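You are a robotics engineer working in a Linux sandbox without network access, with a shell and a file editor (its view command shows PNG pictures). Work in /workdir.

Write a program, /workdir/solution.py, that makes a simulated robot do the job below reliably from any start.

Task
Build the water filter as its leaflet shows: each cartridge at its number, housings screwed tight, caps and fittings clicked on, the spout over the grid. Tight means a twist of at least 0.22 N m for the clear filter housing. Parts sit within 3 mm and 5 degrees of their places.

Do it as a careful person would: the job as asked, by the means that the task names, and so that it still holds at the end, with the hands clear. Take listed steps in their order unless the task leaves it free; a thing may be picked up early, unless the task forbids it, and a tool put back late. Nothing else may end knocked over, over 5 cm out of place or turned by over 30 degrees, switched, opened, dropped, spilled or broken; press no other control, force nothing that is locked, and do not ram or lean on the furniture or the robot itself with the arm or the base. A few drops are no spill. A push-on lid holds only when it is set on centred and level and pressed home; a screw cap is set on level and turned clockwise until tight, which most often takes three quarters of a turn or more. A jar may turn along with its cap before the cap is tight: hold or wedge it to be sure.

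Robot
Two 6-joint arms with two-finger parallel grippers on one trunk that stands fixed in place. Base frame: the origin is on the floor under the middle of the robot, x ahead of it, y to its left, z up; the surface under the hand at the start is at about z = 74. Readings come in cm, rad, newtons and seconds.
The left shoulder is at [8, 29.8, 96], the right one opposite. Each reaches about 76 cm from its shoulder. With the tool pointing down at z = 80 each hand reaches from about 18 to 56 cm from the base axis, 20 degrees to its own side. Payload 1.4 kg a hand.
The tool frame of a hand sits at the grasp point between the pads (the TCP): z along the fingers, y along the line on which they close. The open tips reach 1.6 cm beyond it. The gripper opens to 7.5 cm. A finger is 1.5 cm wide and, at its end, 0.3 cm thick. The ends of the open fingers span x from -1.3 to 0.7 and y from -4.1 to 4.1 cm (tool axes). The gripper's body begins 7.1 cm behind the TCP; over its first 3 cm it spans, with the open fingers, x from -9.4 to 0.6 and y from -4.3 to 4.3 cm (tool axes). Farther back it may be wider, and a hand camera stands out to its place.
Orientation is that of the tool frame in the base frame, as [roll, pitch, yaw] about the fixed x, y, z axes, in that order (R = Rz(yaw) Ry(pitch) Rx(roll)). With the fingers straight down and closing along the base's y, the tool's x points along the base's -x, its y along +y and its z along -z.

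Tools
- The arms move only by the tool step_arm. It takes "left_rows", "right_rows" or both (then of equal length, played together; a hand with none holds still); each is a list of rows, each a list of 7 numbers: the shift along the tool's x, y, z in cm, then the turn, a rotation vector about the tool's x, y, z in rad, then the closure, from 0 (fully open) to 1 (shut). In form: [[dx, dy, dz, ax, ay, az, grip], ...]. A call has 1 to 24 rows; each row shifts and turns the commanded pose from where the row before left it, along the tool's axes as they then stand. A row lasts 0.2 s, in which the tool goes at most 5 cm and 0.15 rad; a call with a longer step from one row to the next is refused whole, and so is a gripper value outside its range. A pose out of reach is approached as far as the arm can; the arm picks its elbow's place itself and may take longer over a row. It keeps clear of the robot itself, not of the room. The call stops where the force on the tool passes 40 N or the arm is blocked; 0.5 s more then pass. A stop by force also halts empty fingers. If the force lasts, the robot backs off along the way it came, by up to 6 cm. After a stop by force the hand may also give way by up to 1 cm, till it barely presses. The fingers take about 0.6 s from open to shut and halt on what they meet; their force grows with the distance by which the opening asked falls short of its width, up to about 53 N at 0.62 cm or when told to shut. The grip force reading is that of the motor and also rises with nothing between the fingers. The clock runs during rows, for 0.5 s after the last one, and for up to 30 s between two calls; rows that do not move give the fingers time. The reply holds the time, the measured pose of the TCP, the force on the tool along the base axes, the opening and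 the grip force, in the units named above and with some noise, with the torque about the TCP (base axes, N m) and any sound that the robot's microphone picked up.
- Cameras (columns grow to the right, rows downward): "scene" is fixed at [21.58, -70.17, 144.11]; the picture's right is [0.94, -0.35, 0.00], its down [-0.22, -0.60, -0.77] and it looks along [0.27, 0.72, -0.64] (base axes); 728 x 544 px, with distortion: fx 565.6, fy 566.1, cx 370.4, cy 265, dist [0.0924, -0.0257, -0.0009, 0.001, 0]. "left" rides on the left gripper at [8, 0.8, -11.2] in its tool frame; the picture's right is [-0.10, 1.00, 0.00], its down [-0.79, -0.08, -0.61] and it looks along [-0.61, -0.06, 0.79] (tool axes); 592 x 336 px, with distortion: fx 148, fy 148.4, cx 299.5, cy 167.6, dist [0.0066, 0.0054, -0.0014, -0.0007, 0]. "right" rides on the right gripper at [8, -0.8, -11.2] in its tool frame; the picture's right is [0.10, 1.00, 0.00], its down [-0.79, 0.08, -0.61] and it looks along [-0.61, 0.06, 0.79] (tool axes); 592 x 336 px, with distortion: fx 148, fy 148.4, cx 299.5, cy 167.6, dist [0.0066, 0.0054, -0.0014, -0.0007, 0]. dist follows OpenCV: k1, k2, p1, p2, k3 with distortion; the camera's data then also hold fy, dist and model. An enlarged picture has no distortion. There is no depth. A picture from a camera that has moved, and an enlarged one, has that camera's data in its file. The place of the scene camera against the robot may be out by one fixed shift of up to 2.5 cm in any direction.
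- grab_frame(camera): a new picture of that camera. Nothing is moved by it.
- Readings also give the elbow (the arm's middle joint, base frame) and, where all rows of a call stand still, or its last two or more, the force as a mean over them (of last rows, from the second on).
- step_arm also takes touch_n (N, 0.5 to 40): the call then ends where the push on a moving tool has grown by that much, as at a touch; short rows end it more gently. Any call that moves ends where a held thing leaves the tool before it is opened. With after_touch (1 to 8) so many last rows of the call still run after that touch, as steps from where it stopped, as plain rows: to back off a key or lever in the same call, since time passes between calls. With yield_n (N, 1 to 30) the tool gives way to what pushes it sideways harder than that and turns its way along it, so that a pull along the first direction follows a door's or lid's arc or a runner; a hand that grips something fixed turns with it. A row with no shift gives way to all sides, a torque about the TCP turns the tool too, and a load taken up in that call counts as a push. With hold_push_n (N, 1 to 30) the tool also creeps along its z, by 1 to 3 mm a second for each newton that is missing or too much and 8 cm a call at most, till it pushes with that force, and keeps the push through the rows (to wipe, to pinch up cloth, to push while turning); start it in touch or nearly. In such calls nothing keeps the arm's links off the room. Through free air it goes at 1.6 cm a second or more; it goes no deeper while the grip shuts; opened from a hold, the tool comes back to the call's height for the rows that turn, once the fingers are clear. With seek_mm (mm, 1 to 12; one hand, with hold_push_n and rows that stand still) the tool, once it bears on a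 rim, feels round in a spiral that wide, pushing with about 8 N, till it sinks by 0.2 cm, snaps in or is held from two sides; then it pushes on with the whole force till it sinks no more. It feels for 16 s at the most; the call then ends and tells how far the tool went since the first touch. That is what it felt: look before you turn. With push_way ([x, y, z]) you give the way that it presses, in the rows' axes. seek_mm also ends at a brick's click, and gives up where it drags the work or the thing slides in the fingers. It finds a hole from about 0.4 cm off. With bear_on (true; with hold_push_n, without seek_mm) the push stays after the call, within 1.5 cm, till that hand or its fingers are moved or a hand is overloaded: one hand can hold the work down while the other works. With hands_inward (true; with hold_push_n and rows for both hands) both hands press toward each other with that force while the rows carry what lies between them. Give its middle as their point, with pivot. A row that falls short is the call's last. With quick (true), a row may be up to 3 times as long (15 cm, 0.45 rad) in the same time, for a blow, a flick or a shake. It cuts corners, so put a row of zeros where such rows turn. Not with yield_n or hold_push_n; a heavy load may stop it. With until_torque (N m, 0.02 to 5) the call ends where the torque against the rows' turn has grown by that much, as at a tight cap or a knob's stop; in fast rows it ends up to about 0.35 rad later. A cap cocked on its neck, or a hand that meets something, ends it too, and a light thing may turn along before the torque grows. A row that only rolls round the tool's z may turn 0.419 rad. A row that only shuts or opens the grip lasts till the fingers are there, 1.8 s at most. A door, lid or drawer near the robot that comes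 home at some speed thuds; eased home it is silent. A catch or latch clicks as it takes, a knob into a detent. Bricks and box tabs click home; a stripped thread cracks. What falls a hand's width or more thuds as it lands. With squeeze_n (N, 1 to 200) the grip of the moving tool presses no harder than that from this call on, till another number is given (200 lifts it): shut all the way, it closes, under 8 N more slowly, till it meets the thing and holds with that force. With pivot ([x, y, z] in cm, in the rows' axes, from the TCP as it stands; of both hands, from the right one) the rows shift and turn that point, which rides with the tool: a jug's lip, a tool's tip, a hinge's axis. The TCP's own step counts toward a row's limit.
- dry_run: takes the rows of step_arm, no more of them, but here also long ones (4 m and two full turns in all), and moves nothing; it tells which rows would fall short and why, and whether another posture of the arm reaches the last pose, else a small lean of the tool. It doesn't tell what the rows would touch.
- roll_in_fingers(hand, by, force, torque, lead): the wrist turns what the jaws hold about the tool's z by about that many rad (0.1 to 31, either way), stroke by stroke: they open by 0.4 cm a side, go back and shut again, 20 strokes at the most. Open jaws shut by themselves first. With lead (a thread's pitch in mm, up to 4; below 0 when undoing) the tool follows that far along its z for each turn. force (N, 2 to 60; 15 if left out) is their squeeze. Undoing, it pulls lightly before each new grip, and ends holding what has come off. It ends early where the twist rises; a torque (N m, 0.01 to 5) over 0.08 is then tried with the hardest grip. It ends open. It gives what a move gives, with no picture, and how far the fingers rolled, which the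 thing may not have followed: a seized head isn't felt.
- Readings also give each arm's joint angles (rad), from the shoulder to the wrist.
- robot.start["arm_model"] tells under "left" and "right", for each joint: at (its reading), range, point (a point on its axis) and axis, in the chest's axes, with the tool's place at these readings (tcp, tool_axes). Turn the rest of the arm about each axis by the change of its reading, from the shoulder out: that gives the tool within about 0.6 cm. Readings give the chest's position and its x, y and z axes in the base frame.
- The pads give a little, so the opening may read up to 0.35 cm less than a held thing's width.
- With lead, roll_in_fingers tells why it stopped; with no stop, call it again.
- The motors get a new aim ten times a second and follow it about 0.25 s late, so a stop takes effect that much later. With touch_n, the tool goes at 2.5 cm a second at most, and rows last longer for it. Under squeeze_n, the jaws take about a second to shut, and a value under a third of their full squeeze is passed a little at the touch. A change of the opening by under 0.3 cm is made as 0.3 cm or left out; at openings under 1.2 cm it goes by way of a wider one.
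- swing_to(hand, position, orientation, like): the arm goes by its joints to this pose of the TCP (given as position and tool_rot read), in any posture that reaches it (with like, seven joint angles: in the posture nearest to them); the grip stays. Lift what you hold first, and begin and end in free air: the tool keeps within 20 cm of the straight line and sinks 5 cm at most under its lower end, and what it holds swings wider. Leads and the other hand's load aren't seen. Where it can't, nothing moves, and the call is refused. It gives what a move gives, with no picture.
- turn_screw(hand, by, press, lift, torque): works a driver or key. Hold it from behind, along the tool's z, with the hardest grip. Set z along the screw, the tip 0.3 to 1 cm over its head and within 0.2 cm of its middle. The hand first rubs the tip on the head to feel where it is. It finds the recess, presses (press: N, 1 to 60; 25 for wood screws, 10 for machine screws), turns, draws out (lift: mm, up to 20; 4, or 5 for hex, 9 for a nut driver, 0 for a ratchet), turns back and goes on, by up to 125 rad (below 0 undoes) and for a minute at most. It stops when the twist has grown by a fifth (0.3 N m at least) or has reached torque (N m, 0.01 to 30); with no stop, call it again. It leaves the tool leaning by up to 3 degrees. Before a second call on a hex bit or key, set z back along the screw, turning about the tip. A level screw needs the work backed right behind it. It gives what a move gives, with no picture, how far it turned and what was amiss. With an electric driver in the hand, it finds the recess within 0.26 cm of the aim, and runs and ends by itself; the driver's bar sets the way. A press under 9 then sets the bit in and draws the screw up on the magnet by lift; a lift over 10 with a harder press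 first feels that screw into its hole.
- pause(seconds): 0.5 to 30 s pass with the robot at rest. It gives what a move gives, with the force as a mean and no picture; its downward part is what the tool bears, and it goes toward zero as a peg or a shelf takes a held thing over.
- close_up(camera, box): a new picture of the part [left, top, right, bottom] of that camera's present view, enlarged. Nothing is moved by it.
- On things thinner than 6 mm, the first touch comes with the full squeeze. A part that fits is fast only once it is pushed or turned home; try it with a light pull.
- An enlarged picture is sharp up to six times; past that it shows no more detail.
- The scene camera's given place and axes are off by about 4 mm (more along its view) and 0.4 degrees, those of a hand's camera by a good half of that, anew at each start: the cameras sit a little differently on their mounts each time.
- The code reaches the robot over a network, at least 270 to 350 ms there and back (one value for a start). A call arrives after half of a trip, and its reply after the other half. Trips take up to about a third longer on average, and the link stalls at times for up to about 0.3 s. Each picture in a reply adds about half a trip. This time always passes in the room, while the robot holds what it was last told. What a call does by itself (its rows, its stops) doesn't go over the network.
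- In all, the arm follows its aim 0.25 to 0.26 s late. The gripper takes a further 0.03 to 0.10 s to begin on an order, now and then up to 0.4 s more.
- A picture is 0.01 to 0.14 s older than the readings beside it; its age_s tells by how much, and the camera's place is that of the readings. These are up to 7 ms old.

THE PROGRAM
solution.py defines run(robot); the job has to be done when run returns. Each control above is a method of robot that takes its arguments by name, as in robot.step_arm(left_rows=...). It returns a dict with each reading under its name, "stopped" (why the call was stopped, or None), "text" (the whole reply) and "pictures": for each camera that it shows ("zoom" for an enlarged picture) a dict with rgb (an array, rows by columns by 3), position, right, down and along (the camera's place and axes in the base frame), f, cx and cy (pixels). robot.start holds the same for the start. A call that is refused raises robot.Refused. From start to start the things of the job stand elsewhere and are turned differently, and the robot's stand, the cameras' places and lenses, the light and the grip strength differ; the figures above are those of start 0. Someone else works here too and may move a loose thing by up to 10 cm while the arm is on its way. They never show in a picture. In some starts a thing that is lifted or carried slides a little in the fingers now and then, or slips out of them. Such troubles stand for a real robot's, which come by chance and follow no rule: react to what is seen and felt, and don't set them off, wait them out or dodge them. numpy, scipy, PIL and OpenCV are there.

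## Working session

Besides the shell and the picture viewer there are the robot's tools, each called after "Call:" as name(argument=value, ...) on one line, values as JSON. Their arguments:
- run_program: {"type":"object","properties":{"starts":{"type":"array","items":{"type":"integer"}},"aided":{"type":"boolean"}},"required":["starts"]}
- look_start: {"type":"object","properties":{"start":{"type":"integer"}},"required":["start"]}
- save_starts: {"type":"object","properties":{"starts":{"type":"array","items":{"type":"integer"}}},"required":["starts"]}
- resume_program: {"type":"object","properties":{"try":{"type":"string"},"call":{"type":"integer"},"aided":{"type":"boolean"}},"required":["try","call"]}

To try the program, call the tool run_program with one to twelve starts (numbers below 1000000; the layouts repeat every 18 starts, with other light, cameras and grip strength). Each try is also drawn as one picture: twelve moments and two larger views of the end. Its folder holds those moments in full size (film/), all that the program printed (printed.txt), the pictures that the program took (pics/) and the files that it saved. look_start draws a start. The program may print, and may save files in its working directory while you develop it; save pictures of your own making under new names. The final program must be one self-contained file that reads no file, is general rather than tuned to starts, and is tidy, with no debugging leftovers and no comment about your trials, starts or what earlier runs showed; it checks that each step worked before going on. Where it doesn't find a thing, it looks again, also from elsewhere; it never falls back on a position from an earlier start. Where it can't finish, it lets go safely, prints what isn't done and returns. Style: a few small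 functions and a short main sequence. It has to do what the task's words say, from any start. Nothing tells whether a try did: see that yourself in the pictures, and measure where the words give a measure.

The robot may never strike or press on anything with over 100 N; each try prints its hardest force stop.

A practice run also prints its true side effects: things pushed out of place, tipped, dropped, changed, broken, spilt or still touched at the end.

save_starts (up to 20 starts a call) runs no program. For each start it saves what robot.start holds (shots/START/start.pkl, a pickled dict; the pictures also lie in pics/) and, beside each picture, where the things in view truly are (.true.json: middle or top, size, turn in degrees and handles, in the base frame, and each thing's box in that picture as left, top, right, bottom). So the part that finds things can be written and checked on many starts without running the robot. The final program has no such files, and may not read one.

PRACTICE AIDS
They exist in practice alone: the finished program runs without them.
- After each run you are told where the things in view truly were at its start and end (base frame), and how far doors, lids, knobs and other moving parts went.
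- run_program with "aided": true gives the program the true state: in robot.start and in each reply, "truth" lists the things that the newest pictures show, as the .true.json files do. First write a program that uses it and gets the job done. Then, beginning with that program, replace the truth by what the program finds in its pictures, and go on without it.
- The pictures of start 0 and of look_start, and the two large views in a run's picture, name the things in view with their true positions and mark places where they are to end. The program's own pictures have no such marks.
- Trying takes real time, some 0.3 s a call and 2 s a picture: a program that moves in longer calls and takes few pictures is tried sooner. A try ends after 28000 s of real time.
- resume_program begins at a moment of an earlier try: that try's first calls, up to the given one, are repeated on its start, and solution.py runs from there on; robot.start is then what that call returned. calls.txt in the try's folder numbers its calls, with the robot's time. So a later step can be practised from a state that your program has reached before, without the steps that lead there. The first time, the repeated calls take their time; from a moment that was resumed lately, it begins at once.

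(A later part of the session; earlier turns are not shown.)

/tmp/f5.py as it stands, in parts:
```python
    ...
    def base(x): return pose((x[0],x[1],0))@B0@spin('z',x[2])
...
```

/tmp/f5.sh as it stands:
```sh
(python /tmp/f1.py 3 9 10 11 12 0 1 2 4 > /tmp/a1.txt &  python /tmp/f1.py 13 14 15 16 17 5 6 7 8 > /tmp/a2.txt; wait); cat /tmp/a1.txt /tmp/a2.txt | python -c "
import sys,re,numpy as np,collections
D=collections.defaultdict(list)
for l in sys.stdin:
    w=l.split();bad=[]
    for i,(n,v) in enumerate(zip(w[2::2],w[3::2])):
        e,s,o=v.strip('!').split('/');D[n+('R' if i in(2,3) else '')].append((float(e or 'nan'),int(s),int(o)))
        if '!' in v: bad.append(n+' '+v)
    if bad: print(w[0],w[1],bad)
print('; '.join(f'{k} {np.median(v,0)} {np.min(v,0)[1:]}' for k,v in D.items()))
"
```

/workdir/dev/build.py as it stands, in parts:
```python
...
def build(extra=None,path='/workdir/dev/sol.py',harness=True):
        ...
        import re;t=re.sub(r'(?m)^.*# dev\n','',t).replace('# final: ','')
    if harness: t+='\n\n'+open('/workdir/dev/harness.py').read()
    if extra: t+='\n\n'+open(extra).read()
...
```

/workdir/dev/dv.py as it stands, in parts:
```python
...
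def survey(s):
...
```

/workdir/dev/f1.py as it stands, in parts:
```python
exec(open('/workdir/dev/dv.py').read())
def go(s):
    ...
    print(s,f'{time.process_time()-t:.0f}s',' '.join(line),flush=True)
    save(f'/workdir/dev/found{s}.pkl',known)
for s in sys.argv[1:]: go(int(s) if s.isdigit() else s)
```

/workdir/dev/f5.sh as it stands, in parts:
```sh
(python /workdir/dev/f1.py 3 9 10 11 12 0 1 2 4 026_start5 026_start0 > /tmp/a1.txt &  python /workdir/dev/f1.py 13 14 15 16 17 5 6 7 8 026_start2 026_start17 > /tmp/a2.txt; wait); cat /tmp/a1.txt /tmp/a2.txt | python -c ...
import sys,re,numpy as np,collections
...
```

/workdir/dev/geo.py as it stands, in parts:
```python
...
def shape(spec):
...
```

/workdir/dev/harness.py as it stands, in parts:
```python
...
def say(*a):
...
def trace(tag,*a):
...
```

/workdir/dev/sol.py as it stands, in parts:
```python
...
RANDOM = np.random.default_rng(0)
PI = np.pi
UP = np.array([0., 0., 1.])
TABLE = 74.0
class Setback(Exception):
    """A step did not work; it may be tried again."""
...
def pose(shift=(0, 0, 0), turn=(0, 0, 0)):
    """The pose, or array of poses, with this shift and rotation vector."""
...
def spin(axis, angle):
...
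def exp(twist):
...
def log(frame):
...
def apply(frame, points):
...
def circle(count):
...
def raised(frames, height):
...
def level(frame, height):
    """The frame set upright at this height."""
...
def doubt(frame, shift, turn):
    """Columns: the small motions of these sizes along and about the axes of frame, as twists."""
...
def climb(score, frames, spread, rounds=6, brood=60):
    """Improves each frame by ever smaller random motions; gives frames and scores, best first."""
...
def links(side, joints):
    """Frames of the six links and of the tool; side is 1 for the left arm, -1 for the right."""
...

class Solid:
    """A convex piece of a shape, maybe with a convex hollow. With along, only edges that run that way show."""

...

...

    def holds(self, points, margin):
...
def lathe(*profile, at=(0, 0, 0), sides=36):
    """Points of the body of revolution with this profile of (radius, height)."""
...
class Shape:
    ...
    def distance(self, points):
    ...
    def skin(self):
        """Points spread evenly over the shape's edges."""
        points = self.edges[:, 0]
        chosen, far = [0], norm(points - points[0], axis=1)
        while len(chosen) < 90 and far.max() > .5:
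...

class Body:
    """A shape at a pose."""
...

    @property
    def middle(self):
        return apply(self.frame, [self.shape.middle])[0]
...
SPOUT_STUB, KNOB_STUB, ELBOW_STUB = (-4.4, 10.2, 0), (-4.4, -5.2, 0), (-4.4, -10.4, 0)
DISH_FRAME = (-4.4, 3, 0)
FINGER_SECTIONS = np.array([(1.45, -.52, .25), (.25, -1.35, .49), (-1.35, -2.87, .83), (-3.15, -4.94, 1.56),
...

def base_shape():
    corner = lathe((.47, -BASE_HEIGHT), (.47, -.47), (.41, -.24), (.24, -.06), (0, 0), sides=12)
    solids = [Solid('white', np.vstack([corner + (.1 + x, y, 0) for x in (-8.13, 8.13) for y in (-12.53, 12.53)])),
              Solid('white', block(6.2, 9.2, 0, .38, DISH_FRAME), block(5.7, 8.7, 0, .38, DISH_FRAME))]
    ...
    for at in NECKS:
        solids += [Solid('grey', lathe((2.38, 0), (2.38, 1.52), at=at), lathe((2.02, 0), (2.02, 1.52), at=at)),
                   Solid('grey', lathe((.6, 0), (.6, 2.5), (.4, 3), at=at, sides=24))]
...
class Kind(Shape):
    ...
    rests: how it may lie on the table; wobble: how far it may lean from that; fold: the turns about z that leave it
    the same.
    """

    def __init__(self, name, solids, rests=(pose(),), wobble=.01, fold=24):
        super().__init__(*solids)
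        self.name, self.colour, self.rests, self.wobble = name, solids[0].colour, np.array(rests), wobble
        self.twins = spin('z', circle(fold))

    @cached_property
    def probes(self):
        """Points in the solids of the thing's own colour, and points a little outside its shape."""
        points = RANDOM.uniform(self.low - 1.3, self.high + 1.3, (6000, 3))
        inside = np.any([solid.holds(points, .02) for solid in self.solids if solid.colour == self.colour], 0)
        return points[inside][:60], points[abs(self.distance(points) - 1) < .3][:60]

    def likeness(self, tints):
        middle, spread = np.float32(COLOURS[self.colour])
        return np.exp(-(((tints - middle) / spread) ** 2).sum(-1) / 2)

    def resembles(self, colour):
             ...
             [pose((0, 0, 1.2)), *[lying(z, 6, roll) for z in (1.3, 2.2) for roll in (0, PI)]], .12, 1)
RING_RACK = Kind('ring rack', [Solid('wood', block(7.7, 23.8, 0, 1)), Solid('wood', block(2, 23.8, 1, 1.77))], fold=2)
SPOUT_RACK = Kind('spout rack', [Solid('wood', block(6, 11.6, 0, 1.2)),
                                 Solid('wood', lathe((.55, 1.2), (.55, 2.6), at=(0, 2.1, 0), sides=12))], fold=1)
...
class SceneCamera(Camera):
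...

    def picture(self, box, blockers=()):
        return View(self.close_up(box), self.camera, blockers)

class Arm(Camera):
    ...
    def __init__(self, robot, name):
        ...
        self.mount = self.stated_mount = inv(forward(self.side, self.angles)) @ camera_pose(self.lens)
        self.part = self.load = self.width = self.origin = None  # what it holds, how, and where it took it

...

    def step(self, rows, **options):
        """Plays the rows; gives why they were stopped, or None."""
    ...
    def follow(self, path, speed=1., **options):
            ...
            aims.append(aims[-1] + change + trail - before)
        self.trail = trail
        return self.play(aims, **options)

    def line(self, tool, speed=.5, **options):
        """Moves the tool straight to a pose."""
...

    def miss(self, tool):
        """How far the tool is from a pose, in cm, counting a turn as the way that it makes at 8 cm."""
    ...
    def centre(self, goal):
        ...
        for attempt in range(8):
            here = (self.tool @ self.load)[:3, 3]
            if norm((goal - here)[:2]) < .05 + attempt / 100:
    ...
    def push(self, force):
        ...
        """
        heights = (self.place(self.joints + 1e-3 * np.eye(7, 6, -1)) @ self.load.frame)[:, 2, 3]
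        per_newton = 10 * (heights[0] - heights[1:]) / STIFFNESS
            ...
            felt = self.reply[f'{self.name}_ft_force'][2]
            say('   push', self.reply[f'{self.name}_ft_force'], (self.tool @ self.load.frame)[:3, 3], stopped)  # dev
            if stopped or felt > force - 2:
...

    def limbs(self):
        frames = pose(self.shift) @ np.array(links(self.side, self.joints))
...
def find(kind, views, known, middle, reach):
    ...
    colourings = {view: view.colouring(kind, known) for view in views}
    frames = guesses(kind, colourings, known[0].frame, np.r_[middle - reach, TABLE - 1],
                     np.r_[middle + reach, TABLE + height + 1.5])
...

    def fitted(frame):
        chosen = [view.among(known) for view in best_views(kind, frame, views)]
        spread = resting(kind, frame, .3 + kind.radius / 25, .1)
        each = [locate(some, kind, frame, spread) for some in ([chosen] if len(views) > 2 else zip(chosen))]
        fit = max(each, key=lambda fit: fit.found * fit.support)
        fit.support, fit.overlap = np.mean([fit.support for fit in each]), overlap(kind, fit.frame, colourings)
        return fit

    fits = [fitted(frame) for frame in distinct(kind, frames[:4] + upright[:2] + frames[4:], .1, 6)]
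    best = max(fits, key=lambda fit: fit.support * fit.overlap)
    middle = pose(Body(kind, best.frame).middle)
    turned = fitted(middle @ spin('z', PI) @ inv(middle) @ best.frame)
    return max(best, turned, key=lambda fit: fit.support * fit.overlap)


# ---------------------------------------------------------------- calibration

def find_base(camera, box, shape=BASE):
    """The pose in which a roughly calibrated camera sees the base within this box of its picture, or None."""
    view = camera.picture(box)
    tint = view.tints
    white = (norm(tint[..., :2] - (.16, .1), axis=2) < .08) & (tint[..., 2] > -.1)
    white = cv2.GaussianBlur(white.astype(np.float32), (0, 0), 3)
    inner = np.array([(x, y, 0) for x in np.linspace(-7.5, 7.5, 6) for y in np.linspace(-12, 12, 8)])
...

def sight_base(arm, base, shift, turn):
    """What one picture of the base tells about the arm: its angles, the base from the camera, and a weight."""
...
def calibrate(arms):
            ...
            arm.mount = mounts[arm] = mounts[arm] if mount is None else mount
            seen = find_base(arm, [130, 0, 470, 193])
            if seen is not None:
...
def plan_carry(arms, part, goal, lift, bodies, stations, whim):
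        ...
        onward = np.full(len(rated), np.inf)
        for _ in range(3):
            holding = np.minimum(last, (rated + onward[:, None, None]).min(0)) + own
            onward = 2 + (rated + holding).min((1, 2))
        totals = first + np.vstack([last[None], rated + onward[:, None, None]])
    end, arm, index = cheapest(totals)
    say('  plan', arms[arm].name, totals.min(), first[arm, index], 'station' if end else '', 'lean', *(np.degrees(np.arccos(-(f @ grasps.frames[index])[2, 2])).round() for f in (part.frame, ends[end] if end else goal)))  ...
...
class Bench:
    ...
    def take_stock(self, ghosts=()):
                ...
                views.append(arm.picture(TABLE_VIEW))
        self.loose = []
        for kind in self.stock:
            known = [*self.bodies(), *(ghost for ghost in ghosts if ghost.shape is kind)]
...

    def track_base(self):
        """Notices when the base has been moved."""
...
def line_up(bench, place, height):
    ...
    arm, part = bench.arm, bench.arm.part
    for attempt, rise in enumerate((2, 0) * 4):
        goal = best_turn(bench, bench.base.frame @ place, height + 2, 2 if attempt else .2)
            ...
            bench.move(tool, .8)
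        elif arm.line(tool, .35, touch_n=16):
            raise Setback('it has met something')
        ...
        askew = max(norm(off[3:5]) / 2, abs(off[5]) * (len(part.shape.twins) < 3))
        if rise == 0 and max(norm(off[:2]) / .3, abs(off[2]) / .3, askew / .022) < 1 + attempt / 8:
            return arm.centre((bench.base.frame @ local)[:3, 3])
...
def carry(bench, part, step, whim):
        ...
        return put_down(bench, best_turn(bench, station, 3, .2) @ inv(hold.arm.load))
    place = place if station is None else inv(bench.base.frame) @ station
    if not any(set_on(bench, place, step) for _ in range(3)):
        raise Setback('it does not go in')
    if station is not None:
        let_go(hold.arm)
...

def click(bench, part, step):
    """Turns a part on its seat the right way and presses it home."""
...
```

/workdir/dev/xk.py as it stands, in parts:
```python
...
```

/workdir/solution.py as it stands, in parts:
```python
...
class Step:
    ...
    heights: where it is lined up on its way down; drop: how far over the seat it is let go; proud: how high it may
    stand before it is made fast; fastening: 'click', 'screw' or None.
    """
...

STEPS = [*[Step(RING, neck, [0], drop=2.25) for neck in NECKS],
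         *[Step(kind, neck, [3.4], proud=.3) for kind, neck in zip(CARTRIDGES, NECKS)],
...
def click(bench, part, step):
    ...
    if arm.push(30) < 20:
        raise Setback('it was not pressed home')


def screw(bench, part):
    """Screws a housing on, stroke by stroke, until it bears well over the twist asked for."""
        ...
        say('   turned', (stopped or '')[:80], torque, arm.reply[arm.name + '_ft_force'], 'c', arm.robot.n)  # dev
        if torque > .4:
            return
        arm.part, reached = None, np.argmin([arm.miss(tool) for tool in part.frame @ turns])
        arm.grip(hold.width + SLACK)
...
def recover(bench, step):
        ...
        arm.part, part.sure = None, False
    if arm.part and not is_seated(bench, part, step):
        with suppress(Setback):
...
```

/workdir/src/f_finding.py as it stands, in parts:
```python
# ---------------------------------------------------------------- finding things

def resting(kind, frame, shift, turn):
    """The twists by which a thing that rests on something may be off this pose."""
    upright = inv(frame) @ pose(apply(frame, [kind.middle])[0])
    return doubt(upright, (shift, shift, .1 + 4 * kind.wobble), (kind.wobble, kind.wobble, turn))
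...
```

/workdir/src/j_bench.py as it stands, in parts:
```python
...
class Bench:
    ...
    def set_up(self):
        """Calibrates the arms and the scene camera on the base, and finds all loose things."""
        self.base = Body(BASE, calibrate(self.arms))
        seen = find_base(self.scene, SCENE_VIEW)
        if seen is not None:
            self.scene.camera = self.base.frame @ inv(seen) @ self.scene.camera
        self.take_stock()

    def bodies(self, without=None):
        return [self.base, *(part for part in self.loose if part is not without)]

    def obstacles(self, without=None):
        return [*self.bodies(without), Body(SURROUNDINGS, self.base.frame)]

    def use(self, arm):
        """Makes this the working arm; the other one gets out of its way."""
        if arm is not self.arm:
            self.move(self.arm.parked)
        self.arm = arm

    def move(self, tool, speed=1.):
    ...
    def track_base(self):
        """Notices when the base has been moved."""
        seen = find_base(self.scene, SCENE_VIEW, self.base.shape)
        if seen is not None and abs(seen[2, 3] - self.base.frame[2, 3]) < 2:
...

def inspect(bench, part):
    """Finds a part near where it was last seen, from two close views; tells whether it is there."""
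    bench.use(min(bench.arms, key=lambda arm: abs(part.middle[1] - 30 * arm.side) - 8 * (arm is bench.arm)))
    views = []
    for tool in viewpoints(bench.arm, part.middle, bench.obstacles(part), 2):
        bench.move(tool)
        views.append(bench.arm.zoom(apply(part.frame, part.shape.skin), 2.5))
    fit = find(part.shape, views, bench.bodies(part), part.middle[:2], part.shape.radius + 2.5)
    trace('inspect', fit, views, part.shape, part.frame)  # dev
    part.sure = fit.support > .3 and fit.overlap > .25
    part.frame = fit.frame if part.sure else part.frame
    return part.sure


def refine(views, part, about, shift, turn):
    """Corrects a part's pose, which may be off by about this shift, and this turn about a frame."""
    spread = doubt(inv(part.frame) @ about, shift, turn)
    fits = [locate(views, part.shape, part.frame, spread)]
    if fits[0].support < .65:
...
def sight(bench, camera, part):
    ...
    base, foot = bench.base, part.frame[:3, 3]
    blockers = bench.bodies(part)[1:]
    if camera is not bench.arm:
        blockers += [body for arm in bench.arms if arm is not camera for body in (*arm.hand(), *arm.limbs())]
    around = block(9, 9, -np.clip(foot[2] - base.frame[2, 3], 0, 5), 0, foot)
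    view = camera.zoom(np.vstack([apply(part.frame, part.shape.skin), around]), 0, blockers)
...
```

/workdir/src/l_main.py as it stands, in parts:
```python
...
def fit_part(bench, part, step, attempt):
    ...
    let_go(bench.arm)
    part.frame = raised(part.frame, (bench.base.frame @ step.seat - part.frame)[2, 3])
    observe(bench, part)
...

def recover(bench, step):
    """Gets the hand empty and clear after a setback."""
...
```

```bash
cd /workdir/dev; cat > /tmp/q6.py <<'E'
exec(open('/workdir/dev/dv.py').read())
RING_RACK.likeness=lambda t:np.maximum(Kind.likeness(RING_RACK,t),RING.likeness(t))
for s,kind in ((1,RING_RACK),(2,RING_RACK),('026_start5',RING_RACK),(14,SPOUT),(15,SPOUT),(1,SPOUT)):
    F=load(f'/workdir/dev/found{s}.pkl');S=survey(s);known=F[:[p.shape for p in F].index(kind)];views=S['views'];b=S['base'];middle=b[:2,3]+(1,3);reach=np.array((27,47))
    height = min(apply(kind.rests, kind.points)[..., 2].max() + BASE_HEIGHT, 13)
    C={v:v.colouring(kind,known) for v in views};t=time.process_time()
    fr=guesses(kind,C,b,np.r_[middle-reach,TABLE-1],np.r_[middle+reach,TABLE+height+1.5]);t1=time.process_time();ov=[overlap(kind,f,C) for f in fr]
    print(s,kind.name)
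    for i in np.argsort(ov)[::-1][:5]:
        frame=fr[i];chosen = [view.among(known) for view in best_views(kind, frame, views)];o=[]
        for k in (1,1,2):
            f=locate(chosen,kind,frame,k*resting(kind, frame, .3 + kind.radius / 25, .1));o+=[(round(f.support,2),round(overlap(kind,f.frame,C),2))]
        print('  ',i,Body(kind,fr[i]).middle.round(1),fr[i][:3,1].round(1),fr[i][:3,2].round(1),round(ov[i],2),np.array(o).ravel())
E
python /tmp/q6.py
```

```text
1 ring rack
   0 [ 53.1 -35.8  74.7] [ 0.  1. -0.] [0. 0. 1.] 0.63 [0.65 0.66 0.65 0.66 0.65 0.66]
   3 [ 52.1 -36.1  74.7] [-0.1  1.   0. ] [ 0. -0.  1.] 0.57 [0.65 0.67 0.65 0.67 0.65 0.66]
   5 [ 52.1 -31.9  74.8] [-0.3  1.   0. ] [-0. -0.  1.] 0.42 [0.65 0.66 0.65 0.66 0.65 0.66]
   1 [ 54.4 -35.6  74.5] [0.1 1.  0. ] [ 0. -0.  1.] 0.39 [0.65 0.66 0.65 0.66 0.65 0.66]
   7 [47.5 38.3 74.7] [1.  0.1 0. ] [-0. -0.  1.] 0.33 [0.27 0.33 0.28 0.38 0.25 0.01]
2 ring rack
   9 [ 59.8 -20.1  74.9] [-0.1  1.   0. ] [-0. -0.  1.] 0.41 [0.62 0.67 0.62 0.67 0.62 0.67]
   1 [ 61.8 -22.7  74.8] [ 0.  1. -0.] [0. 0. 1.] 0.38 [0.61 0.65 0.61 0.64 0.61 0.65]
   4 [61.4 51.5 74.3] [-1.  0.  0.] [0. 0. 1.] 0.32 [0.26 0.24 0.26 0.35 0.27 0.  ]
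   2 [ 54.8 -21.1  74.6] [-0.7  0.7  0. ] [0. 0. 1.] 0.31 [0.35 0.1  0.27 0.14 0.36 0.  ]
   10 [55.4 51.6 74.7] [ 1. -0.  0.] [-0.  0.  1.] 0.31 [0.26 0.26 0.27 0.3  0.27 0.  ]
026_start5 ring rack
   3 [ 52.4 -31.3  74.6] [-0.1 -1.  -0. ] [-0. -0.  1.] 0.47 [0.75 0.69 0.75 0.69 0.75 0.69]
   1 [ 51.1 -29.5  74.6] [-0.1  1.  -0. ] [-0. -0.  1.] 0.46 [0.75 0.68 0.75 0.68 0.75 0.68]
   0 [ 52.8 -29.7  74.5] [ 0.3  1.  -0. ] [0. 0. 1.] 0.4 [0.75 0.68 0.75 0.68 0.75 0.68]
   13 [61.8 46.1 74.8] [ 1.  0. -0.] [ 0. -0.  1.] 0.32 [0.29 0.34 0.3  0.34 0.33 0.32]
   11 [54.6 45.3 74.5] [ 1.  -0.1 -0. ] [0. 0. 1.] 0.28 [0.29 0.29 0.29 0.29 0.3  0.3 ]
14 spout
   0 [ 47.  -21.5  75.9] [-0.2 -1.  -0.1] [ 1.  -0.2 -0.1] 0.58 [0.57 0.62 0.57 0.62 0.58 0.6 ]
   1 [ 47.8 -21.6  74.7] [-0.2 -1.   0. ] [ 1.  -0.2 -0.1] 0.57 [0.5  0.56 0.52 0.6  0.52 0.6 ]
   2 [ 47.3 -21.7  76.2] [-0.2 -1.  -0. ] [ 1.  -0.2 -0.1] 0.53 [0.56 0.6  0.56 0.61 0.55 0.62]
   7 [ 47.7 -21.5  75. ] [-0.1 -1.   0.1] [ 1.  -0.1 -0.1] 0.53 [0.58 0.59 0.58 0.59 0.58 0.59]
   3 [ 46.5 -27.4  75.5] [0.3 1.  0.1] [ 1.  -0.3  0.1] 0.5 [0.49 0.52 0.49 0.52 0.49 0.53]
15 spout
   0 [ 49.2 -20.4  75.9] [ 0.2 -1.  -0.1] [ 1.   0.2 -0. ] 0.58 [0.59 0.62 0.59 0.62 0.59 0.62]
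   1 [ 49.1 -20.5  75.7] [ 0.3 -1.  -0.1] [1.  0.3 0. ] 0.5 [0.59 0.62 0.59 0.62 0.59 0.62]
   2 [ 50.  -26.2  76.6] [-0.1  1.  -0.1] [1.  0.1 0.1] 0.45 [0.49 0.49 0.49 0.48 0.49 0.48]
   28 [ 44.1 -29.4  74.3] [ 0.9  0.4 -0. ] [ 0.4 -0.9 -0.2] 0.44 [0.35 0.45 0.38 0.42 0.4  0.  ]
   19 [ 41.6 -28.6  76.7] [-0.4  0.9  0. ] [-0.9 -0.4  0.1] 0.44 [0.27 0.42 0.27 0.42 0.35 0.  ]
1 spout
   8 [ 45.9 -22.1  75.2] [-0.7 -0.7 -0. ] [-0.7  0.7 -0.1] 0.56 [0.53 0.56 0.51 0.54 0.45 0.63]
   2 [ 41.1 -26.   75.3] [0.6 0.8 0. ] [-0.8  0.6 -0. ] 0.53 [0.56 0.57 0.56 0.57 0.56 0.57]
   6 [ 45.7 -22.2  75.6] [-0.7 -0.7 -0.1] [-0.7  0.7 -0.1] 0.53 [0.55 0.58 0.54 0.56 0.45 0.63]
   0 [ 41.  -26.   75.8] [0.7 0.8 0.1] [-0.8  0.7 -0. ] 0.52 [0.56 0.57 0.56 0.57 0.56 0.57]
   25 [ 51.4 -31.2  75.1] [0.2 1.  0. ] [ 1.  -0.2 -0. ] 0.51 [0.38 0.47 0.4  0.49 0.41 0.49]
```

```bash
cd /workdir && python - <<'E'
def sub(p,a,b,n=1):
    t=open(p).read();assert t.count(a)>=1,(p,a);open(p,'w').write(t.replace(a,b) if n==0 else t.replace(a,b,n))
open('/workdir/dev/ed.py','w').write('''def sub(p,a,b,n=1):
    import glob
    p=glob.glob(f'/workdir/src/{p}_*.py')[0] if len(p)==1 else p
    t=open(p).read();assert t.count(a)>=1,(p,a);assert n!=1 or t.count(a)==1,('many',p,a);open(p,'w').write(t.replace(a,b))
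def between(p,a,b,new):
    import glob
    p=glob.glob(f'/workdir/src/{p}_*.py')[0] if len(p)==1 else p
    t=open(p).read();i=t.index(a);j=t.index(b,i+1) if b else len(t);open(p,'w').write(t[:i]+new+t[j:])
''')
exec(open('/workdir/dev/ed.py').read())
sub('c','''        middle, spread = np.float32(COLOURS[self.colour])
        return np.exp(-(((tints - middle) / spread) ** 2).sum(-1) / 2)
''','''        return np.max([np.exp(-(((tints - middle) / spread) ** 2).sum(-1) / 2)
                       for middle, spread in np.float32([COLOURS[colour] for colour in self.colours])], 0)
''')
sub('c','''    the same.
    """

    def __init__(self, name, solids, rests=(pose(),), wobble=.01, fold=24):
        super().__init__(*solids)
        self.name, self.colour, self.rests, self.wobble = name, solids[0].colour, np.array(rests), wobble
        self.twins = spin('z', circle(fold))
''','''    the same; under: the colours of what lies on it.
    """

    def __init__(self, name, solids, rests=(pose(),), wobble=.01, fold=24, under=()):
        super().__init__(*solids)
        self.name, self.colours, self.rests, self.wobble = name, [solids[0].colour, *under], np.array(rests), wobble
        self.twins = spin('z', circle(fold))
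''')
sub('c','''        points = RANDOM.uniform(self.low - 1.3, self.high + 1.3, (6000, 3))
        inside = np.any([solid.holds(points, .02) for solid in self.solids if solid.colour == self.colour], 0)
        return points[inside][:60], points[abs(self.distance(points) - 1) < .3][:60]
''','''        points = RANDOM.uniform(self.low - 1.3, self.high + 1.3, (9000, 3))
        inside = np.any([solid.holds(points, .02) for solid in self.solids if solid.colour in self.colours], 0)
        return scatter(points[inside], 60, 0), scatter(points[abs(self.distance(points) - 1) < .3], 60, 0)
''')
sub('c','''Solid('wood', block(2, 23.8, 1, 1.77))], fold=2)''','''Solid('wood', block(2, 23.8, 1, 1.77))],
                 fold=2, under=['red'])''')
between('b','''        points = self.edges[:, 0]
        chosen, far''','''class Body''','''        return scatter(self.edges[:, 0], 90, .5)


''')
sub('b','''class Solid:''','''def scatter(points, count, gap):
    """Up to count of the points, evenly spread and at least gap apart."""
    chosen, far = [0], norm(points - points[0], axis=1)
    while len(chosen) < count and far.max() > gap:
        chosen.append(far.argmax())
        far = np.minimum(far, norm(points - points[chosen[-1]], axis=1))
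    return points[chosen]


class Solid:''')
sub('d','scatter','blur',0)
between('f','''    frames = guesses(kind, colourings, known''',None,'''
    def fitted(frame):
        chosen = [view.among(known) for view in best_views(kind, frame, views)]
        spread = resting(kind, frame, .3 + kind.radius / 25, .1)
        each = [locate(some, kind, frame, spread) for some in ([chosen] if len(views) > 2 else zip(chosen))]
        fit = max(each, key=lambda fit: fit.found * fit.support)
        fit.support, fit.overlap = np.mean([fit.support for fit in each]), overlap(kind, fit.frame, colourings)
        free = gaps(apply(fit.frame, kind.skin)[:, None], 0, known, TABLE - 1) > 0
        fit.merit = fit.support * fit.overlap * free.mean()
        return fit

    fits = []
    while len(fits) < 15 and not any(fit.merit > .25 for fit in fits):
        frames = guesses(kind, colourings, known[0].frame, np.r_[middle - reach, TABLE - 1],
                         np.r_[middle + reach, TABLE + height + 1.5])
        frames = sorted(frames, key=lambda frame: -overlap(kind, frame, colourings))
        upright = [frame for frame in frames if frame[2, 2] > .9]
        fits += map(fitted, distinct(kind, frames[:4] + upright[:1] + frames[4:], .8, 5))
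        best = max(fits, key=lambda fit: fit.merit).frame
        pivot = pose(Body(kind, best).middle)
        fits.append(fitted(pivot @ spin('z', PI) @ inv(pivot) @ best))
    return max(fits, key=lambda fit: fit.merit)
''')
E
grep -n "\.colour\b" src/*.py | grep -v "solid.colour\|s.colour\|solids\[0\]"; grep -n "blur" src/d_*.py; cd dev; time bash f5.sh
```

```text
src/b_shapes.py:30:        self.colour, self.points = colour, points
64:    def grain(self, blur):
69:        return cv2.GaussianBlur(np.dstack([xx - yy, 2 * xy]) / (xx + yy + .06)[..., None], (0, 0), blur)
133:            blur = view.pixels(frames, points[some]).std(0).mean()
134:            marks.append((view, points[some], np.c_[nx * nx - ny * ny, 2 * nx * ny], blur))
137:            grains = [view.grain(max(2, blur * coarseness)) for view, _, _, blur in marks]
Still running in the background as job /tmp/bash_jobs.1000/d6214aabe021 (pid 5828).
```

```bash
cd /workdir && python - <<'E'
exec(open('/workdir/dev/ed.py').read())
sub('e','@ self.load.frame)[:, 2, 3]','@ self.load)[:, 2, 3]')
sub('e','(self.tool @ self.load.frame)[:3, 3]','(self.tool @ self.load)[:3, 3]')
between('e','''    @property
    def parked''','''    def step(''','''    def aside(self, azimuth):
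        """A tool pose out of the other arm's way, in sight of the base."""
        return self.over(azimuth, 22, 102, .15, azimuth + .4)

''')
sub('e','''        self.part = self.load = self.width''','''        self.parked = self.aside(.9)
        self.part = self.load = self.width''')
sub('e','''        self.trail = trail
        return self.play(aims, **options)
''','''        self.trail = trail
        before = self.joints; stopped = self.play(aims, **options); note_move(self, before, fine[-1], trail, count, options, stopped); return stopped  # dev
        return self.play(aims, **options)
''')
sub('e','''    def miss(self, tool):''','''    def reach(self, tool, **options):
        """Moves the tool straight to a pose, and again while the soft joints leave it short."""
        for _ in range(3):
            stopped = self.line(tool, **options)
            if self.miss(tool) < .22:
                break
        return stopped

    def miss(self, tool):''')
between('e','''    def limbs(self):''','''    def picture(self, box, blockers=()):
        picture''','''    def limbs(self, joints):
        frames = pose(self.shift) @ np.array(links(self.side, joints))
        return [Body(shape, frames[link]) for link, shape in LIMBS.items()] + [Body(PALM, frames[-1])]

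''')
between('g','def find_base','def sight_base','''def find_base(camera, box, base, reach, blockers=()):
    """The pose in which a roughly calibrated camera sees the base, within reach of where it is thought; or None."""
    view = camera.picture(box)
    tint = view.tints
    white = (norm(tint[..., :2] - (.16, .1), axis=2) < .08) & (tint[..., 2] > -.1)
    white = cv2.GaussianBlur(white.astype(np.float32), (0, 0), 3)
    inner = np.array([(x, y, 0) for x in np.linspace(-7.5, 7.5, 6) for y in np.linspace(-12, 12, 8)])
    outer = np.array([(x, y, 0) for x in np.linspace(-12, 12, 7) for y in np.linspace(-16, 16, 9)
                      if abs(x) > 11 or abs(y) > 15])

    def score(frames):
        return sample(white, view.pixels(frames, inner)).mean(1) - sample(white, view.pixels(frames, outer)).mean(1)

    shifts = pose([(x, y, 0) for x in range(-reach, reach + 1, 2) for y in range(-reach, reach + 1, 2)])
    frames = (base.frame @ shifts[:, None] @ spin('z', np.linspace(-.6, .6, 7))).reshape(-1, 4, 4)
    frames, _ = climb(score, frames[np.argsort(-score(frames))[:40:5]], doubt(np.eye(4), (1, 1, 0), (0, 0, .1)))
    for frame in (frames[0], base.frame, *frames[1:4]):
        spread = np.hstack([doubt(inv(frame) @ camera.camera, 1, 4.5 / camera.lens['f']), doubt(np.eye(4), 1, .04)])
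        close = camera.zoom(apply(frame, base.shape.points), 3, blockers)
        fit = locate([close], base.shape, frame, spread)
        fit = locate([close], base.shape, fit.frame, spread / 3)
        trace('find base', fit, [close], base.shape, frame)  # dev
        if fit.support > .5 and fit.found > 200:
            return fit.frame
    return None


''')
sub('g','seen = find_base(arm, [130, 0, 470, 193])','seen = find_base(arm, [130, 0, 470, 193], Body(BASE, pose((48, 0, TABLE + BASE_HEIGHT))), 22)')
between('j','''        self.base = Body(BASE, calibrate''','''    def bodies''','''        self.base = Body(BASE, calibrate(self.arms))
        for arm in self.arms:
            arm.parked = min(map(arm.aside, (.6, .9, 1.2, 1.5)), key=lambda tool: self.shade(arm, tool))
            arm.follow([arm.solve(arm.parked)])
        seen = find_base(self.scene, SCENE_VIEW, self.base, 2, self.limbs())
        if seen is not None:
            self.scene.camera = self.base.frame @ inv(seen) @ self.scene.camera
        self.take_stock()

    def shade(self, arm, tool):
        """The share of the base that an arm at this pose hides from the scene camera."""
        points, eye = apply(self.base.frame, BASE.skin), self.scene.camera[:3, 3]
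        return np.any([body.hides(points, eye, 1.5) for body in arm.limbs(arm.solve(tool))], 0).mean()

    def limbs(self, without=None):
        return [body for arm in self.arms if arm is not without for body in (*arm.hand()[:2], *arm.limbs(arm.joints))]

''')
sub('j','seen = find_base(self.scene, SCENE_VIEW, self.base.shape)','seen = find_base(self.scene, SCENE_VIEW, self.base, 10, self.limbs() + self.loose)')
sub('j','''    blockers = bench.bodies(part)[1:]
    if camera is not bench.arm:
        blockers += [body for arm in bench.arms if arm is not camera for body in (*arm.hand(), *arm.limbs())]
''','''    blockers = bench.bodies(part)[1:] + bench.limbs(camera)
''')
between('j','def inspect','def refine','''def inspect(bench, part):
    """Finds a part near where it was last seen, from two close views; tells whether it is there."""
    bench.use(min(bench.arms, key=lambda arm: abs(part.middle[1] - 30 * arm.side) - 8 * (arm is bench.arm)))
    for _ in range(2):
        views, middle = [], part.middle
        for tool in viewpoints(bench.arm, middle, bench.obstacles(part), 2):
            bench.move(tool)
            views.append(bench.arm.zoom(apply(part.frame, part.shape.skin), 2.5))
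        fit = find(part.shape, views, bench.bodies(part), middle[:2], part.shape.radius + 2.5)
        trace('inspect', fit, views, part.shape, part.frame)  # dev
        part.sure = fit.support > .3 and fit.overlap > .25
        part.frame = fit.frame if part.sure else part.frame
        if norm(part.middle - middle) < 2:
            break
    return part.sure


''')
sub('k','''    for _ in range(3):
        arm.line(part.frame @ hold.grasp, touch_n=18)
        if arm.miss(part.frame @ hold.grasp) < .22:
            break
''','''    arm.reach(part.frame @ hold.grasp, touch_n=18)
''')
sub('k','enumerate((2, 0) * 4)','enumerate((2, 0, 0, 0, 0, 0))')
sub('k','elif arm.line(tool, .35, touch_n=16):','elif arm.reach(tool, touch_n=16):')
sub('k','< 1 + attempt / 8:','< .9 + attempt / 6:')
sub('k','''    place = place if station is None else inv(bench.base.frame) @ station
''','''    place = place if station is None else inv(bench.base.frame) @ station
    if step.kind is RING:
        place = raised(step.seat, NECK_HEIGHT + .3 - apply(inv(hold.arm.load), FINGERTIP)[:, 2].min())
''')
sub('k','''def click(''','''def tamp(bench, part, step):
    """Presses a ring that hangs on its neck down, with a fingertip on either side."""
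    arm, opening = bench.arm, 5.3
    tips = step.seat @ pose(.6 * UP) @ spin('z', circle(24))[:, None] @ spin('y', PI + np.linspace(-1, 1, 15))
    tips = tips @ pose(-np.mean(FINGERTIP, 0))
    tip = tips[cheapest(tool_costs(arm, bench.base.frame @ tips, opening + .4 - SLACK, bench.obstacles(part), 3))]
    arm.grip(opening)
    bench.move(raised(bench.base.frame @ tip, 3))
    observe(bench, part)
    arm.reach(raised(bench.base.frame @ tip, 2), touch_n=16)
    for _ in range(2):
        arm.line(bench.base.frame @ tip, .3, touch_n=10)
        say('   tamp', log(inv(bench.base.frame @ tip) @ arm.tool)[:3] * 10, arm.reply[arm.name + '_ft_force'], arm.reply['stopped'])  # dev
    arm.line(raised(arm.tool, 4))


def click(''')
sub('c','''DISH_FRAME = (''','''NECK_HEIGHT = 1.52
DISH_FRAME = (''')
sub('c','''

def base_shape''','''FINGERTIP = [(-.52, 0, 1.5), (.63, 0, 1.5)]


def base_shape''')
sub('c','''        solids += [Solid('grey', lathe((2.38, 0), (2.38, 1.52), at=at), lathe((2.02, 0), (2.02, 1.52), at=at)),''','''        solids += [Solid('grey', *(lathe((radius, 0), (radius, NECK_HEIGHT), at=at) for radius in (2.38, 2.02))),''')
between('l','''    part.frame = raised(part.frame, (bench.base''','''def recover''','''    if not check(bench, part, step) and step.kind is RING and misfit(bench, part, step)[0] < .2:
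        tamp(bench, part, step)
        check(bench, part, step)
    if not is_home(bench, part, step):
        raise Setback('it does not sit right')


''')
t=open('src/j_bench.py').read()
open('src/j_bench.py','w').write(t+'''

def check(bench, part, step):
    """Looks at a part that should be on its seat; tells whether it is."""
    part.frame = raised(level(part.frame, 0), (bench.base.frame @ step.seat)[2, 3])
    observe(bench, part)
    return is_home(bench, part, step)
''')
open('dev/harness.py','a').write('''def note_move(arm,before,goal,trail,count,options,stopped):
    with open('moves.txt','a') as f: f.write(' '.join(map(str,[arm.robot.n,arm.side,count,int('touch_n' in options),int('hold_push_n' in options),int(bool(stopped)),*np.r_[before,goal,arm.joints,trail,arm.aim-arm.angles].round(5)]))+'\\n')
''')
E
sed -n '/^def fit_part/,/^def recover/p' src/l_main.py
```

```text
def fit_part(bench, part, step, attempt):
    """Brings a part to its seat, makes it fast and checks it."""
    for _ in range(5):
        if bench.arm.part or (step.fastening and is_seated(bench, part, step)):
            break
        if not (part.sure or inspect(bench, part)):
            raise Setback('it is not where it was left')
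        carry(bench, part, step, attempt / 2)
    else:
        raise Setback('it does not get to its seat')
    if step.fastening == 'click':
        click(bench, part, step)
    if step.fastening == 'screw':
        screw(bench, part)
    let_go(bench.arm)
    if not check(bench, part, step) and step.kind is RING and misfit(bench, part, step)[0] < .2:
        tamp(bench, part, step)
        check(bench, part, step)
    if not is_home(bench, part, step):
        raise Setback('it does not sit right')


def recover(bench, step):
```

```bash
cat /tmp/bash_jobs.1000/d6214aabe021/stdout | tail -8; cd /workdir && python - <<'E'
exec(open('/workdir/dev/ed.py').read())
between('l','''    if step.fastening == 'click':''','''def recover''','''    {'tamp': tamp, 'click': click, 'screw': screw, None: lambda *_: let_go(bench.arm)}[step.fastening](bench, part, step)
    if not check(bench, part, step):
        raise Setback('it does not sit right')


''')
between('k','def tamp','def click','''def tamp(bench, part, step):
    """Lets a ring fall over its neck; where it hangs on that, presses it down with a fingertip on either side."""
    if bench.arm.part:
        let_go(bench.arm)
        if check(bench, part, step) or not is_seated(bench, part, step):
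            return
    tips = step.seat @ pose(.6 * UP) @ spin('z', circle(24))[:, None] @ spin('y', PI + np.linspace(-1, 1, 15))
    tips, opening = tips.reshape(-1, 4, 4) @ pose(-np.mean(FINGERTIP, 0)), 5.3
    side, index = cheapest(np.array([tool_costs(arm, bench.base.frame @ tips, opening + .4 - SLACK, bench.obstacles(part), 3)
                                     + (arm is not bench.arm) for arm in bench.arms]))
    arm, tip = bench.arms[side], tips[index]
    bench.use(arm)
    arm.grip(opening)
    bench.move(raised(bench.base.frame @ tip, 3))
    observe(bench, part)
    arm.reach(raised(bench.base.frame @ tip, 2), touch_n=16)
    for _ in range(2):
        arm.line(bench.base.frame @ tip, .3, touch_n=10)
        say('   tamp', log(inv(bench.base.frame @ tip) @ arm.tool)[:3] * 10, arm.reply[arm.name + '_ft_force'], arm.reply['stopped'])  # dev
    arm.line(raised(arm.tool, 4))


''')
sub('k','''        raise Setback('it was not pressed home')
''','''        raise Setback('it was not pressed home')
    let_go(arm)
''')
sub('k','def screw(bench, part):','def screw(bench, part, step):')
sub('k','''        if torque > .4:
            return
''','''        if torque > .4:
            return let_go(arm)
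''')
sub('i','Step(RING, neck, [0], drop=2.25)',"Step(RING, neck, [0], 2.25, 1.65, 'tamp')")
sub('i',"fastening: 'click', 'screw' or None.","fastening: 'tamp', 'click', 'screw' or None.")
sub('l','''    if arm.part and not is_seated(bench, part, step):''','''    if arm.part and (step.kind is RING or not is_seated(bench, part, step)):''')
E
cd dev; python build.py xk.py; python -m pyflakes ../solution.py | head
```

```text
src/b_shapes.py:30:        self.colour, self.points = colour, points
64:    def grain(self, blur):
69:        return cv2.GaussianBlur(np.dstack([xx - yy, 2 * xy]) / (xx + yy + .06)[..., None], (0, 0), blur)
133:            blur = view.pixels(frames, points[some]).std(0).mean()
134:            marks.append((view, points[some], np.c_[nx * nx - ny * ny, 2 * nx * ny], blur))
137:            grains = [view.grain(max(2, blur * coarseness)) for view, _, _, blur in marks]
026_start5 76s ['cap 253/47/32!!']
lea [ nan 72.5 55.5] [55. 39.]; ora [ 1.  75.  60.5] [57. 49.]; rinR [ nan 65.5 67. ] [57. 52.]; spoR [nan 63. 68.] [46. 23.]; cap [ 1. 76. 70.] [47. 32.]; hou [ 2. 55. 48.] [46. 34.]; bla [ 1.5 76.5 64. ] [54. 55.]; whi [ 1.  77.  64.5] [57. 51.]; gri [ 3.  74.5 52.5] [62. 34.]; dis [ 2. 65. 65.] [56. 54.]; kno [ 2.  71.5 61. ] [60. 44.]; spo [ 2.5 56.  61. ] [51. 48.]; elb [nan 60. 62.] [53. 57.]; rin [ 2.  69.5 64. ] [55. 48.]
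python3.13: No module named pyflakes
```

```bash
cd /workdir && python - <<'E'
exec(open('/workdir/dev/ed.py').read())
sub('f','while len(fits) < 15 and not any(fit.merit > .25 for fit in fits):','while len(fits) < 10 and not any(fit.merit > CONVINCING for fit in fits):')
sub('f','''# ---------------------------------------------------------------- finding things
''','''# ---------------------------------------------------------------- finding things

CONVINCING = .23  # the merit of a fit that needs no second search

''')
open('src/f_finding.py','a').write('''

def find_all(kinds, views, base, ghosts):
    """A pose for each of these things; doubtful ones are looked for again once the others are known."""
    bodies, merits = {}, {}
    for index, kind in [*enumerate(kinds)] * 2:
        if merits.get(index, 0) < CONVINCING:
            bodies.pop(index, None)
            known = [base, *bodies.values(), *(ghost for ghost in ghosts if ghost.shape is kind)]
            fit = find(kind, views, known, base.frame[:2, 3] + (1, 3), np.array((27, 47)))
            bodies[index], merits[index] = Body(kind, fit.frame), fit.merit
            say('  stock', kind.name, bodies[index].middle.round(), 'up', fit.frame[2, 2], fit.support, fit.overlap)  # dev
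    return [bodies[index].frame for index in range(len(kinds))]
''')
between('j','''        self.loose = []
        for kind in self.stock''','''    def track_base''','''        self.loose = list(map(Part, self.stock, find_all(self.stock, views, self.base, ghosts)))

''')
E
cd dev; python build.py xk.py
```

```text
(no output)
```

Call:
run_program(starts=[17,0,2,5])

```text
start 17: the program ran to its end; ended at 1860 s after 791 calls; force stops 0; side effects: none; picture: runs/027_start17/film.png
truly, at the start (base frame, cm): red seal ring middle [51.3, -27.7, 76.0], turned -84.0 degrees; white filter cartridge middle [30.6, 12.8, 79.1], turned 62.0 degrees; red seal ring middle [52.3, -36.0, 76.0], turned -84.0 degrees; black filter cartridge middle [47.6, 29.2, 79.1], turned -127.0 degrees; red seal ring middle [53.2, -44.4, 76.0], turned -84.0 degrees; orange filter cartridge middle [45.0, 11.4, 79.1], turned -93.0 degrees; grey drip dish middle [24.6, -13.5, 74.8], turned -80.0 degrees; steel drip grid middle [35.1, -46.0, 75.1], turned -180.0 degrees; blue end cap middle [23.0, -2.9, 74.7], turned 43.0 degrees; clear filter housing middle [53.2, 10.8, 79.8], turned -97.0 degrees; blue end cap middle [21.1, 10.8, 74.7], turned 50.0 degrees; clear filter housing middle [62.7, 18.9, 79.8], turned -98.0 degrees; blue end cap middle [25.9, 25.3, 74.7], turned 37.0 degrees; clear filter housing middle [44.0, 18.8, 79.8], turned -67.0 degrees; curved spout middle [34.1, -38.9, 75.8], turned -113.0 degrees; black flow knob middle [26.6, -26.0, 75.2], turned 154.0 degrees
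truly, at the end (base frame, cm): red seal ring middle [47.6, 0.6, 77.6], turned -92.0 degrees; white filter cartridge middle [47.5, 0.5, 82.5], turned 65.0 degrees; red seal ring middle [47.5, -8.2, 77.6], turned -24.0 degrees; black filter cartridge middle [47.5, -8.3, 82.5], turned -175.0 degrees; red seal ring middle [47.5, -17.1, 77.6], turned -67.0 degrees; orange filter cartridge middle [47.5, -17.1, 82.5], turned -136.0 degrees; grey drip dish middle [24.6, -13.5, 74.8], turned -80.0 degrees; steel drip grid middle [35.1, -46.0, 75.1], turned -180.0 degrees; blue end cap middle [47.5, 0.5, 87.6], turned 15.0 degrees; clear filter housing middle [47.6, 0.5, 83.7], turned 58.0 degrees; blue end cap middle [47.5, -8.3, 87.6], turned -178.0 degrees; clear filter housing middle [66.0, 18.5, 79.8], turned -99.0 degrees; blue end cap middle [47.5, -17.1, 87.6], turned -19.0 degrees; clear filter housing middle [47.5, -8.3, 83.7], turned 75.0 degrees; curved spout middle [34.1, -38.9, 75.8], turned -113.0 degrees; black flow knob middle [26.6, -26.0, 75.2], turned 154.0 degrees
housing: the base is not seen where it should be
housing: the base is not seen where it should be
housing: the base is not seen where it should be
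housing: the base is not seen where it should be
housing: the base is not seen where it should be
housing: the base is not seen where it should be
housing: the base is not seen where it should be
Not done: housing, dish, grid, elbow, knob, spout

start 0: the program ran to its end; ended at 2256 s after 974 calls; force stops 0; side effects: none; picture: runs/027_start0/film.png
truly, at the start (base frame, cm): red seal ring middle [57.2, -20.2, 76.0], turned -87.0 degrees; white filter cartridge middle [43.6, 26.3, 79.1], turned 63.0 degrees; red seal ring middle [57.5, -28.6, 76.0], turned -87.0 degrees; black filter cartridge middle [47.0, 35.1, 79.1], turned 24.0 degrees; red seal ring middle [57.9, -37.0, 76.0], turned -87.0 degrees; orange filter cartridge middle [36.3, 21.2, 79.1], turned -160.0 degrees; grey drip dish middle [32.1, 7.4, 74.8], turned -131.0 degrees; steel drip grid middle [32.3, -30.7, 75.1], turned -113.0 degrees; blue end cap middle [32.1, 27.7, 74.7], turned -169.0 degrees; clear filter housing middle [55.0, 21.2, 76.9], turned 89.0 degrees; blue end cap middle [27.1, 19.1, 74.7], turned 35.0 degrees; clear filter housing middle [56.0, 30.4, 79.8], turned -76.0 degrees; blue end cap middle [40.2, 37.8, 74.7], turned -174.0 degrees; clear filter housing middle [56.5, 38.3, 79.8], turned -90.0 degrees; curved spout middle [49.6, -23.6, 76.1], turned -57.0 degrees; black flow knob middle [35.2, -1.8, 75.2], turned -105.0 degrees
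truly, at the end (base frame, cm): red seal ring middle [52.4, 7.6, 77.6], turned -141.0 degrees; white filter cartridge middle [52.4, 7.6, 82.5], turned 44.0 degrees; red seal ring middle [51.5, -1.2, 77.6], turned -43.0 degrees; black filter cartridge middle [51.5, -1.2, 82.5], turned -16.0 degrees; red seal ring middle [50.6, -10.0, 77.6], turned -6.0 degrees; orange filter cartridge middle [50.5, -9.9, 82.5], turned 147.0 degrees; grey drip dish middle [32.1, 7.4, 74.8], turned -131.0 degrees; steel drip grid middle [32.3, -30.7, 75.1], turned -113.0 degrees; blue end cap middle [52.4, 7.6, 87.6], turned -153.0 degrees; clear filter housing middle [52.4, 7.6, 83.7], turned -28.0 degrees; blue end cap middle [51.5, -1.2, 87.6], turned 39.0 degrees; clear filter housing middle [51.5, -1.2, 83.7], turned 67.0 degrees; blue end cap middle [50.5, -9.9, 87.6], turned 118.0 degrees; clear filter housing middle [50.5, -9.9, 83.7], turned -107.0 degrees; curved spout middle [49.6, -23.6, 76.1], turned -57.0 degrees; black flow knob middle [35.2, -1.8, 75.2], turned -105.0 degrees
ring: it does not sit right
ring: it does not sit right
ring: it does not sit right
ring: it does not sit right
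housing: the base is not seen where it should be
housing: the base is not seen where it should be
housing: the base is not seen where it should be
housing: it does not get tight
housing: it did not come free
housing: it did not come free
housing: the fingers did not close on it
Not done: housing, dish, grid, elbow, knob, spout

start 2: the program ran to its end; ended at 419 s after 192 calls; force stops 0; side effects: none; picture: runs/027_start2/film.png
truly, at the start (base frame, cm): red seal ring middle [60.8, -13.8, 76.0], turned -89.0 degrees; white filter cartridge middle [49.6, 33.5, 79.1], turned -84.0 degrees; red seal ring middle [60.9, -22.2, 76.0], turned -89.0 degrees; black filter cartridge middle [46.6, 42.2, 79.1], turned -19.0 degrees; red seal ring middle [61.1, -30.6, 76.0], turned -89.0 degrees; orange filter cartridge middle [43.1, 24.4, 79.1], turned -99.0 degrees; grey drip dish middle [35.9, -1.0, 74.8], turned -91.0 degrees; steel drip grid middle [40.8, -29.3, 75.1], turned -83.0 degrees; blue end cap middle [35.4, 22.0, 74.7], turned 84.0 degrees; clear filter housing middle [61.5, 25.7, 79.8], turned -90.0 degrees; blue end cap middle [36.9, 35.2, 74.7], turned 114.0 degrees; clear filter housing middle [60.9, 33.5, 76.9], turned 100.0 degrees; blue end cap middle [36.6, 41.3, 74.7], turned 31.0 degrees; clear filter housing middle [64.5, 43.5, 76.9], turned -177.0 degrees; curved spout middle [47.1, -11.3, 75.9], turned -110.0 degrees; black flow knob middle [50.4, -26.9, 75.2], turned 79.0 degrees
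truly, at the end (base frame, cm): red seal ring middle [57.5, 15.5, 78.5], turned -120.0 degrees; white filter cartridge middle [49.6, 33.5, 79.1], turned -84.0 degrees; red seal ring middle [60.9, -22.2, 76.0], turned -89.0 degrees; black filter cartridge middle [46.6, 42.2, 79.1], turned -19.0 degrees; red seal ring middle [61.1, -30.6, 76.0], turned -89.0 degrees; orange filter cartridge middle [43.1, 24.4, 79.1], turned -99.0 degrees; grey drip dish middle [35.9, -1.0, 74.8], turned -91.0 degrees; steel drip grid middle [40.8, -29.3, 75.1], turned -83.0 degrees; blue end cap middle [35.4, 22.0, 74.7], turned 84.0 degrees; clear filter housing middle [61.5, 25.7, 79.8], turned -90.0 degrees; blue end cap middle [36.9, 35.2, 74.7], turned 114.0 degrees; clear filter housing middle [60.9, 33.5, 76.9], turned 100.0 degrees; blue end cap middle [36.6, 41.3, 74.7], turned 31.0 degrees; clear filter housing middle [64.5, 43.5, 76.9], turned -177.0 degrees; curved spout middle [47.1, -11.3, 75.9], turned -109.0 degrees; black flow knob middle [50.4, -26.9, 75.2], turned 79.0 degrees
ring: it does not sit right
ring: the fingers did not close on it
ring: it does not sit right
ring: the fingers did not close on it
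ring: out of reach
ring: the fingers did not close on it
ring: out of reach
Not done: ring, ring, ring, white cartridge, black cartridge, orange cartridge, cap, cap, cap, housing, housing, housing, dish, grid, elbow, knob, spout

start 5: the program ran to its end; ended at 3820 s after 1522 calls; force stops 0; side effects: none; picture: runs/027_start5/film.png
truly, at the start (base frame, cm): red seal ring middle [53.3, -19.6, 76.0], turned -90.0 degrees; white filter cartridge middle [25.5, 20.0, 79.1], turned -69.0 degrees; red seal ring middle [53.2, -28.0, 76.0], turned -90.0 degrees; black filter cartridge middle [45.2, 36.4, 79.1], turned 138.0 degrees; red seal ring middle [53.1, -36.4, 76.0], turned -90.0 degrees; orange filter cartridge middle [35.8, 20.3, 79.1], turned 120.0 degrees; grey drip dish middle [26.3, -24.5, 74.8], turned 102.0 degrees; steel drip grid middle [26.6, -36.5, 75.1], turned -156.0 degrees; blue end cap middle [24.5, 26.1, 74.7], turned -79.0 degrees; clear filter housing middle [45.6, 26.0, 79.8], turned -104.0 degrees; blue end cap middle [32.3, 26.5, 74.7], turned -61.0 degrees; clear filter housing middle [56.5, 26.1, 76.9], turned -133.0 degrees; blue end cap middle [28.2, 36.3, 74.7], turned 28.0 degrees; clear filter housing middle [56.9, 38.6, 76.9], turned -168.0 degrees; curved spout middle [37.7, -21.0, 75.7], turned -17.0 degrees; black flow knob middle [45.5, -32.8, 75.2], turned 124.0 degrees
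truly, at the end (base frame, cm): red seal ring middle [46.4, 12.1, 77.6], turned -95.0 degrees; white filter cartridge middle [46.5, 12.0, 82.5], turned -60.0 degrees; red seal ring middle [46.7, 3.3, 77.6], turned 32.0 degrees; black filter cartridge middle [46.8, 3.2, 82.5], turned 96.0 degrees; red seal ring middle [47.1, -5.5, 77.6], turned -135.0 degrees; orange filter cartridge middle [47.1, -5.5, 82.5], turned 103.0 degrees; grey drip dish middle [38.0, 5.9, 78.2], turned -88.0 degrees; steel drip grid middle [38.0, 5.8, 79.0], turned -88.0 degrees; blue end cap middle [46.8, 3.2, 87.6], turned -30.0 degrees; clear filter housing middle [46.8, 3.2, 83.7], turned 39.0 degrees; blue end cap middle [46.5, 12.0, 87.7], turned 4.0 degrees; clear filter housing middle [46.4, 12.0, 83.7], turned -40.0 degrees; blue end cap middle [47.1, -5.5, 87.6], turned -6.0 degrees; clear filter housing middle [47.1, -5.6, 83.7], turned 21.0 degrees; curved spout middle [37.7, -21.0, 75.7], turned -17.0 degrees; black flow knob middle [45.5, -32.8, 75.2], turned 124.0 degrees
housing: it does not sit right
housing: it did not come free
housing: the base is not seen where it should be
housing: the base is not seen where it should be
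housing: the base is not seen where it should be
housing: the base is not seen where it should be
housing: the base is not seen where it should be
housing: the base is not seen where it should be
dish: the fingers did not close on it
grid: there is no way to hold it
grid: there is no way to hold it
grid: the base is not seen where it should be
grid: it does not sit right
grid: the base is not seen where it should be
grid: it is not found
grid: it is not found
Not done: grid, elbow, knob, spout
```

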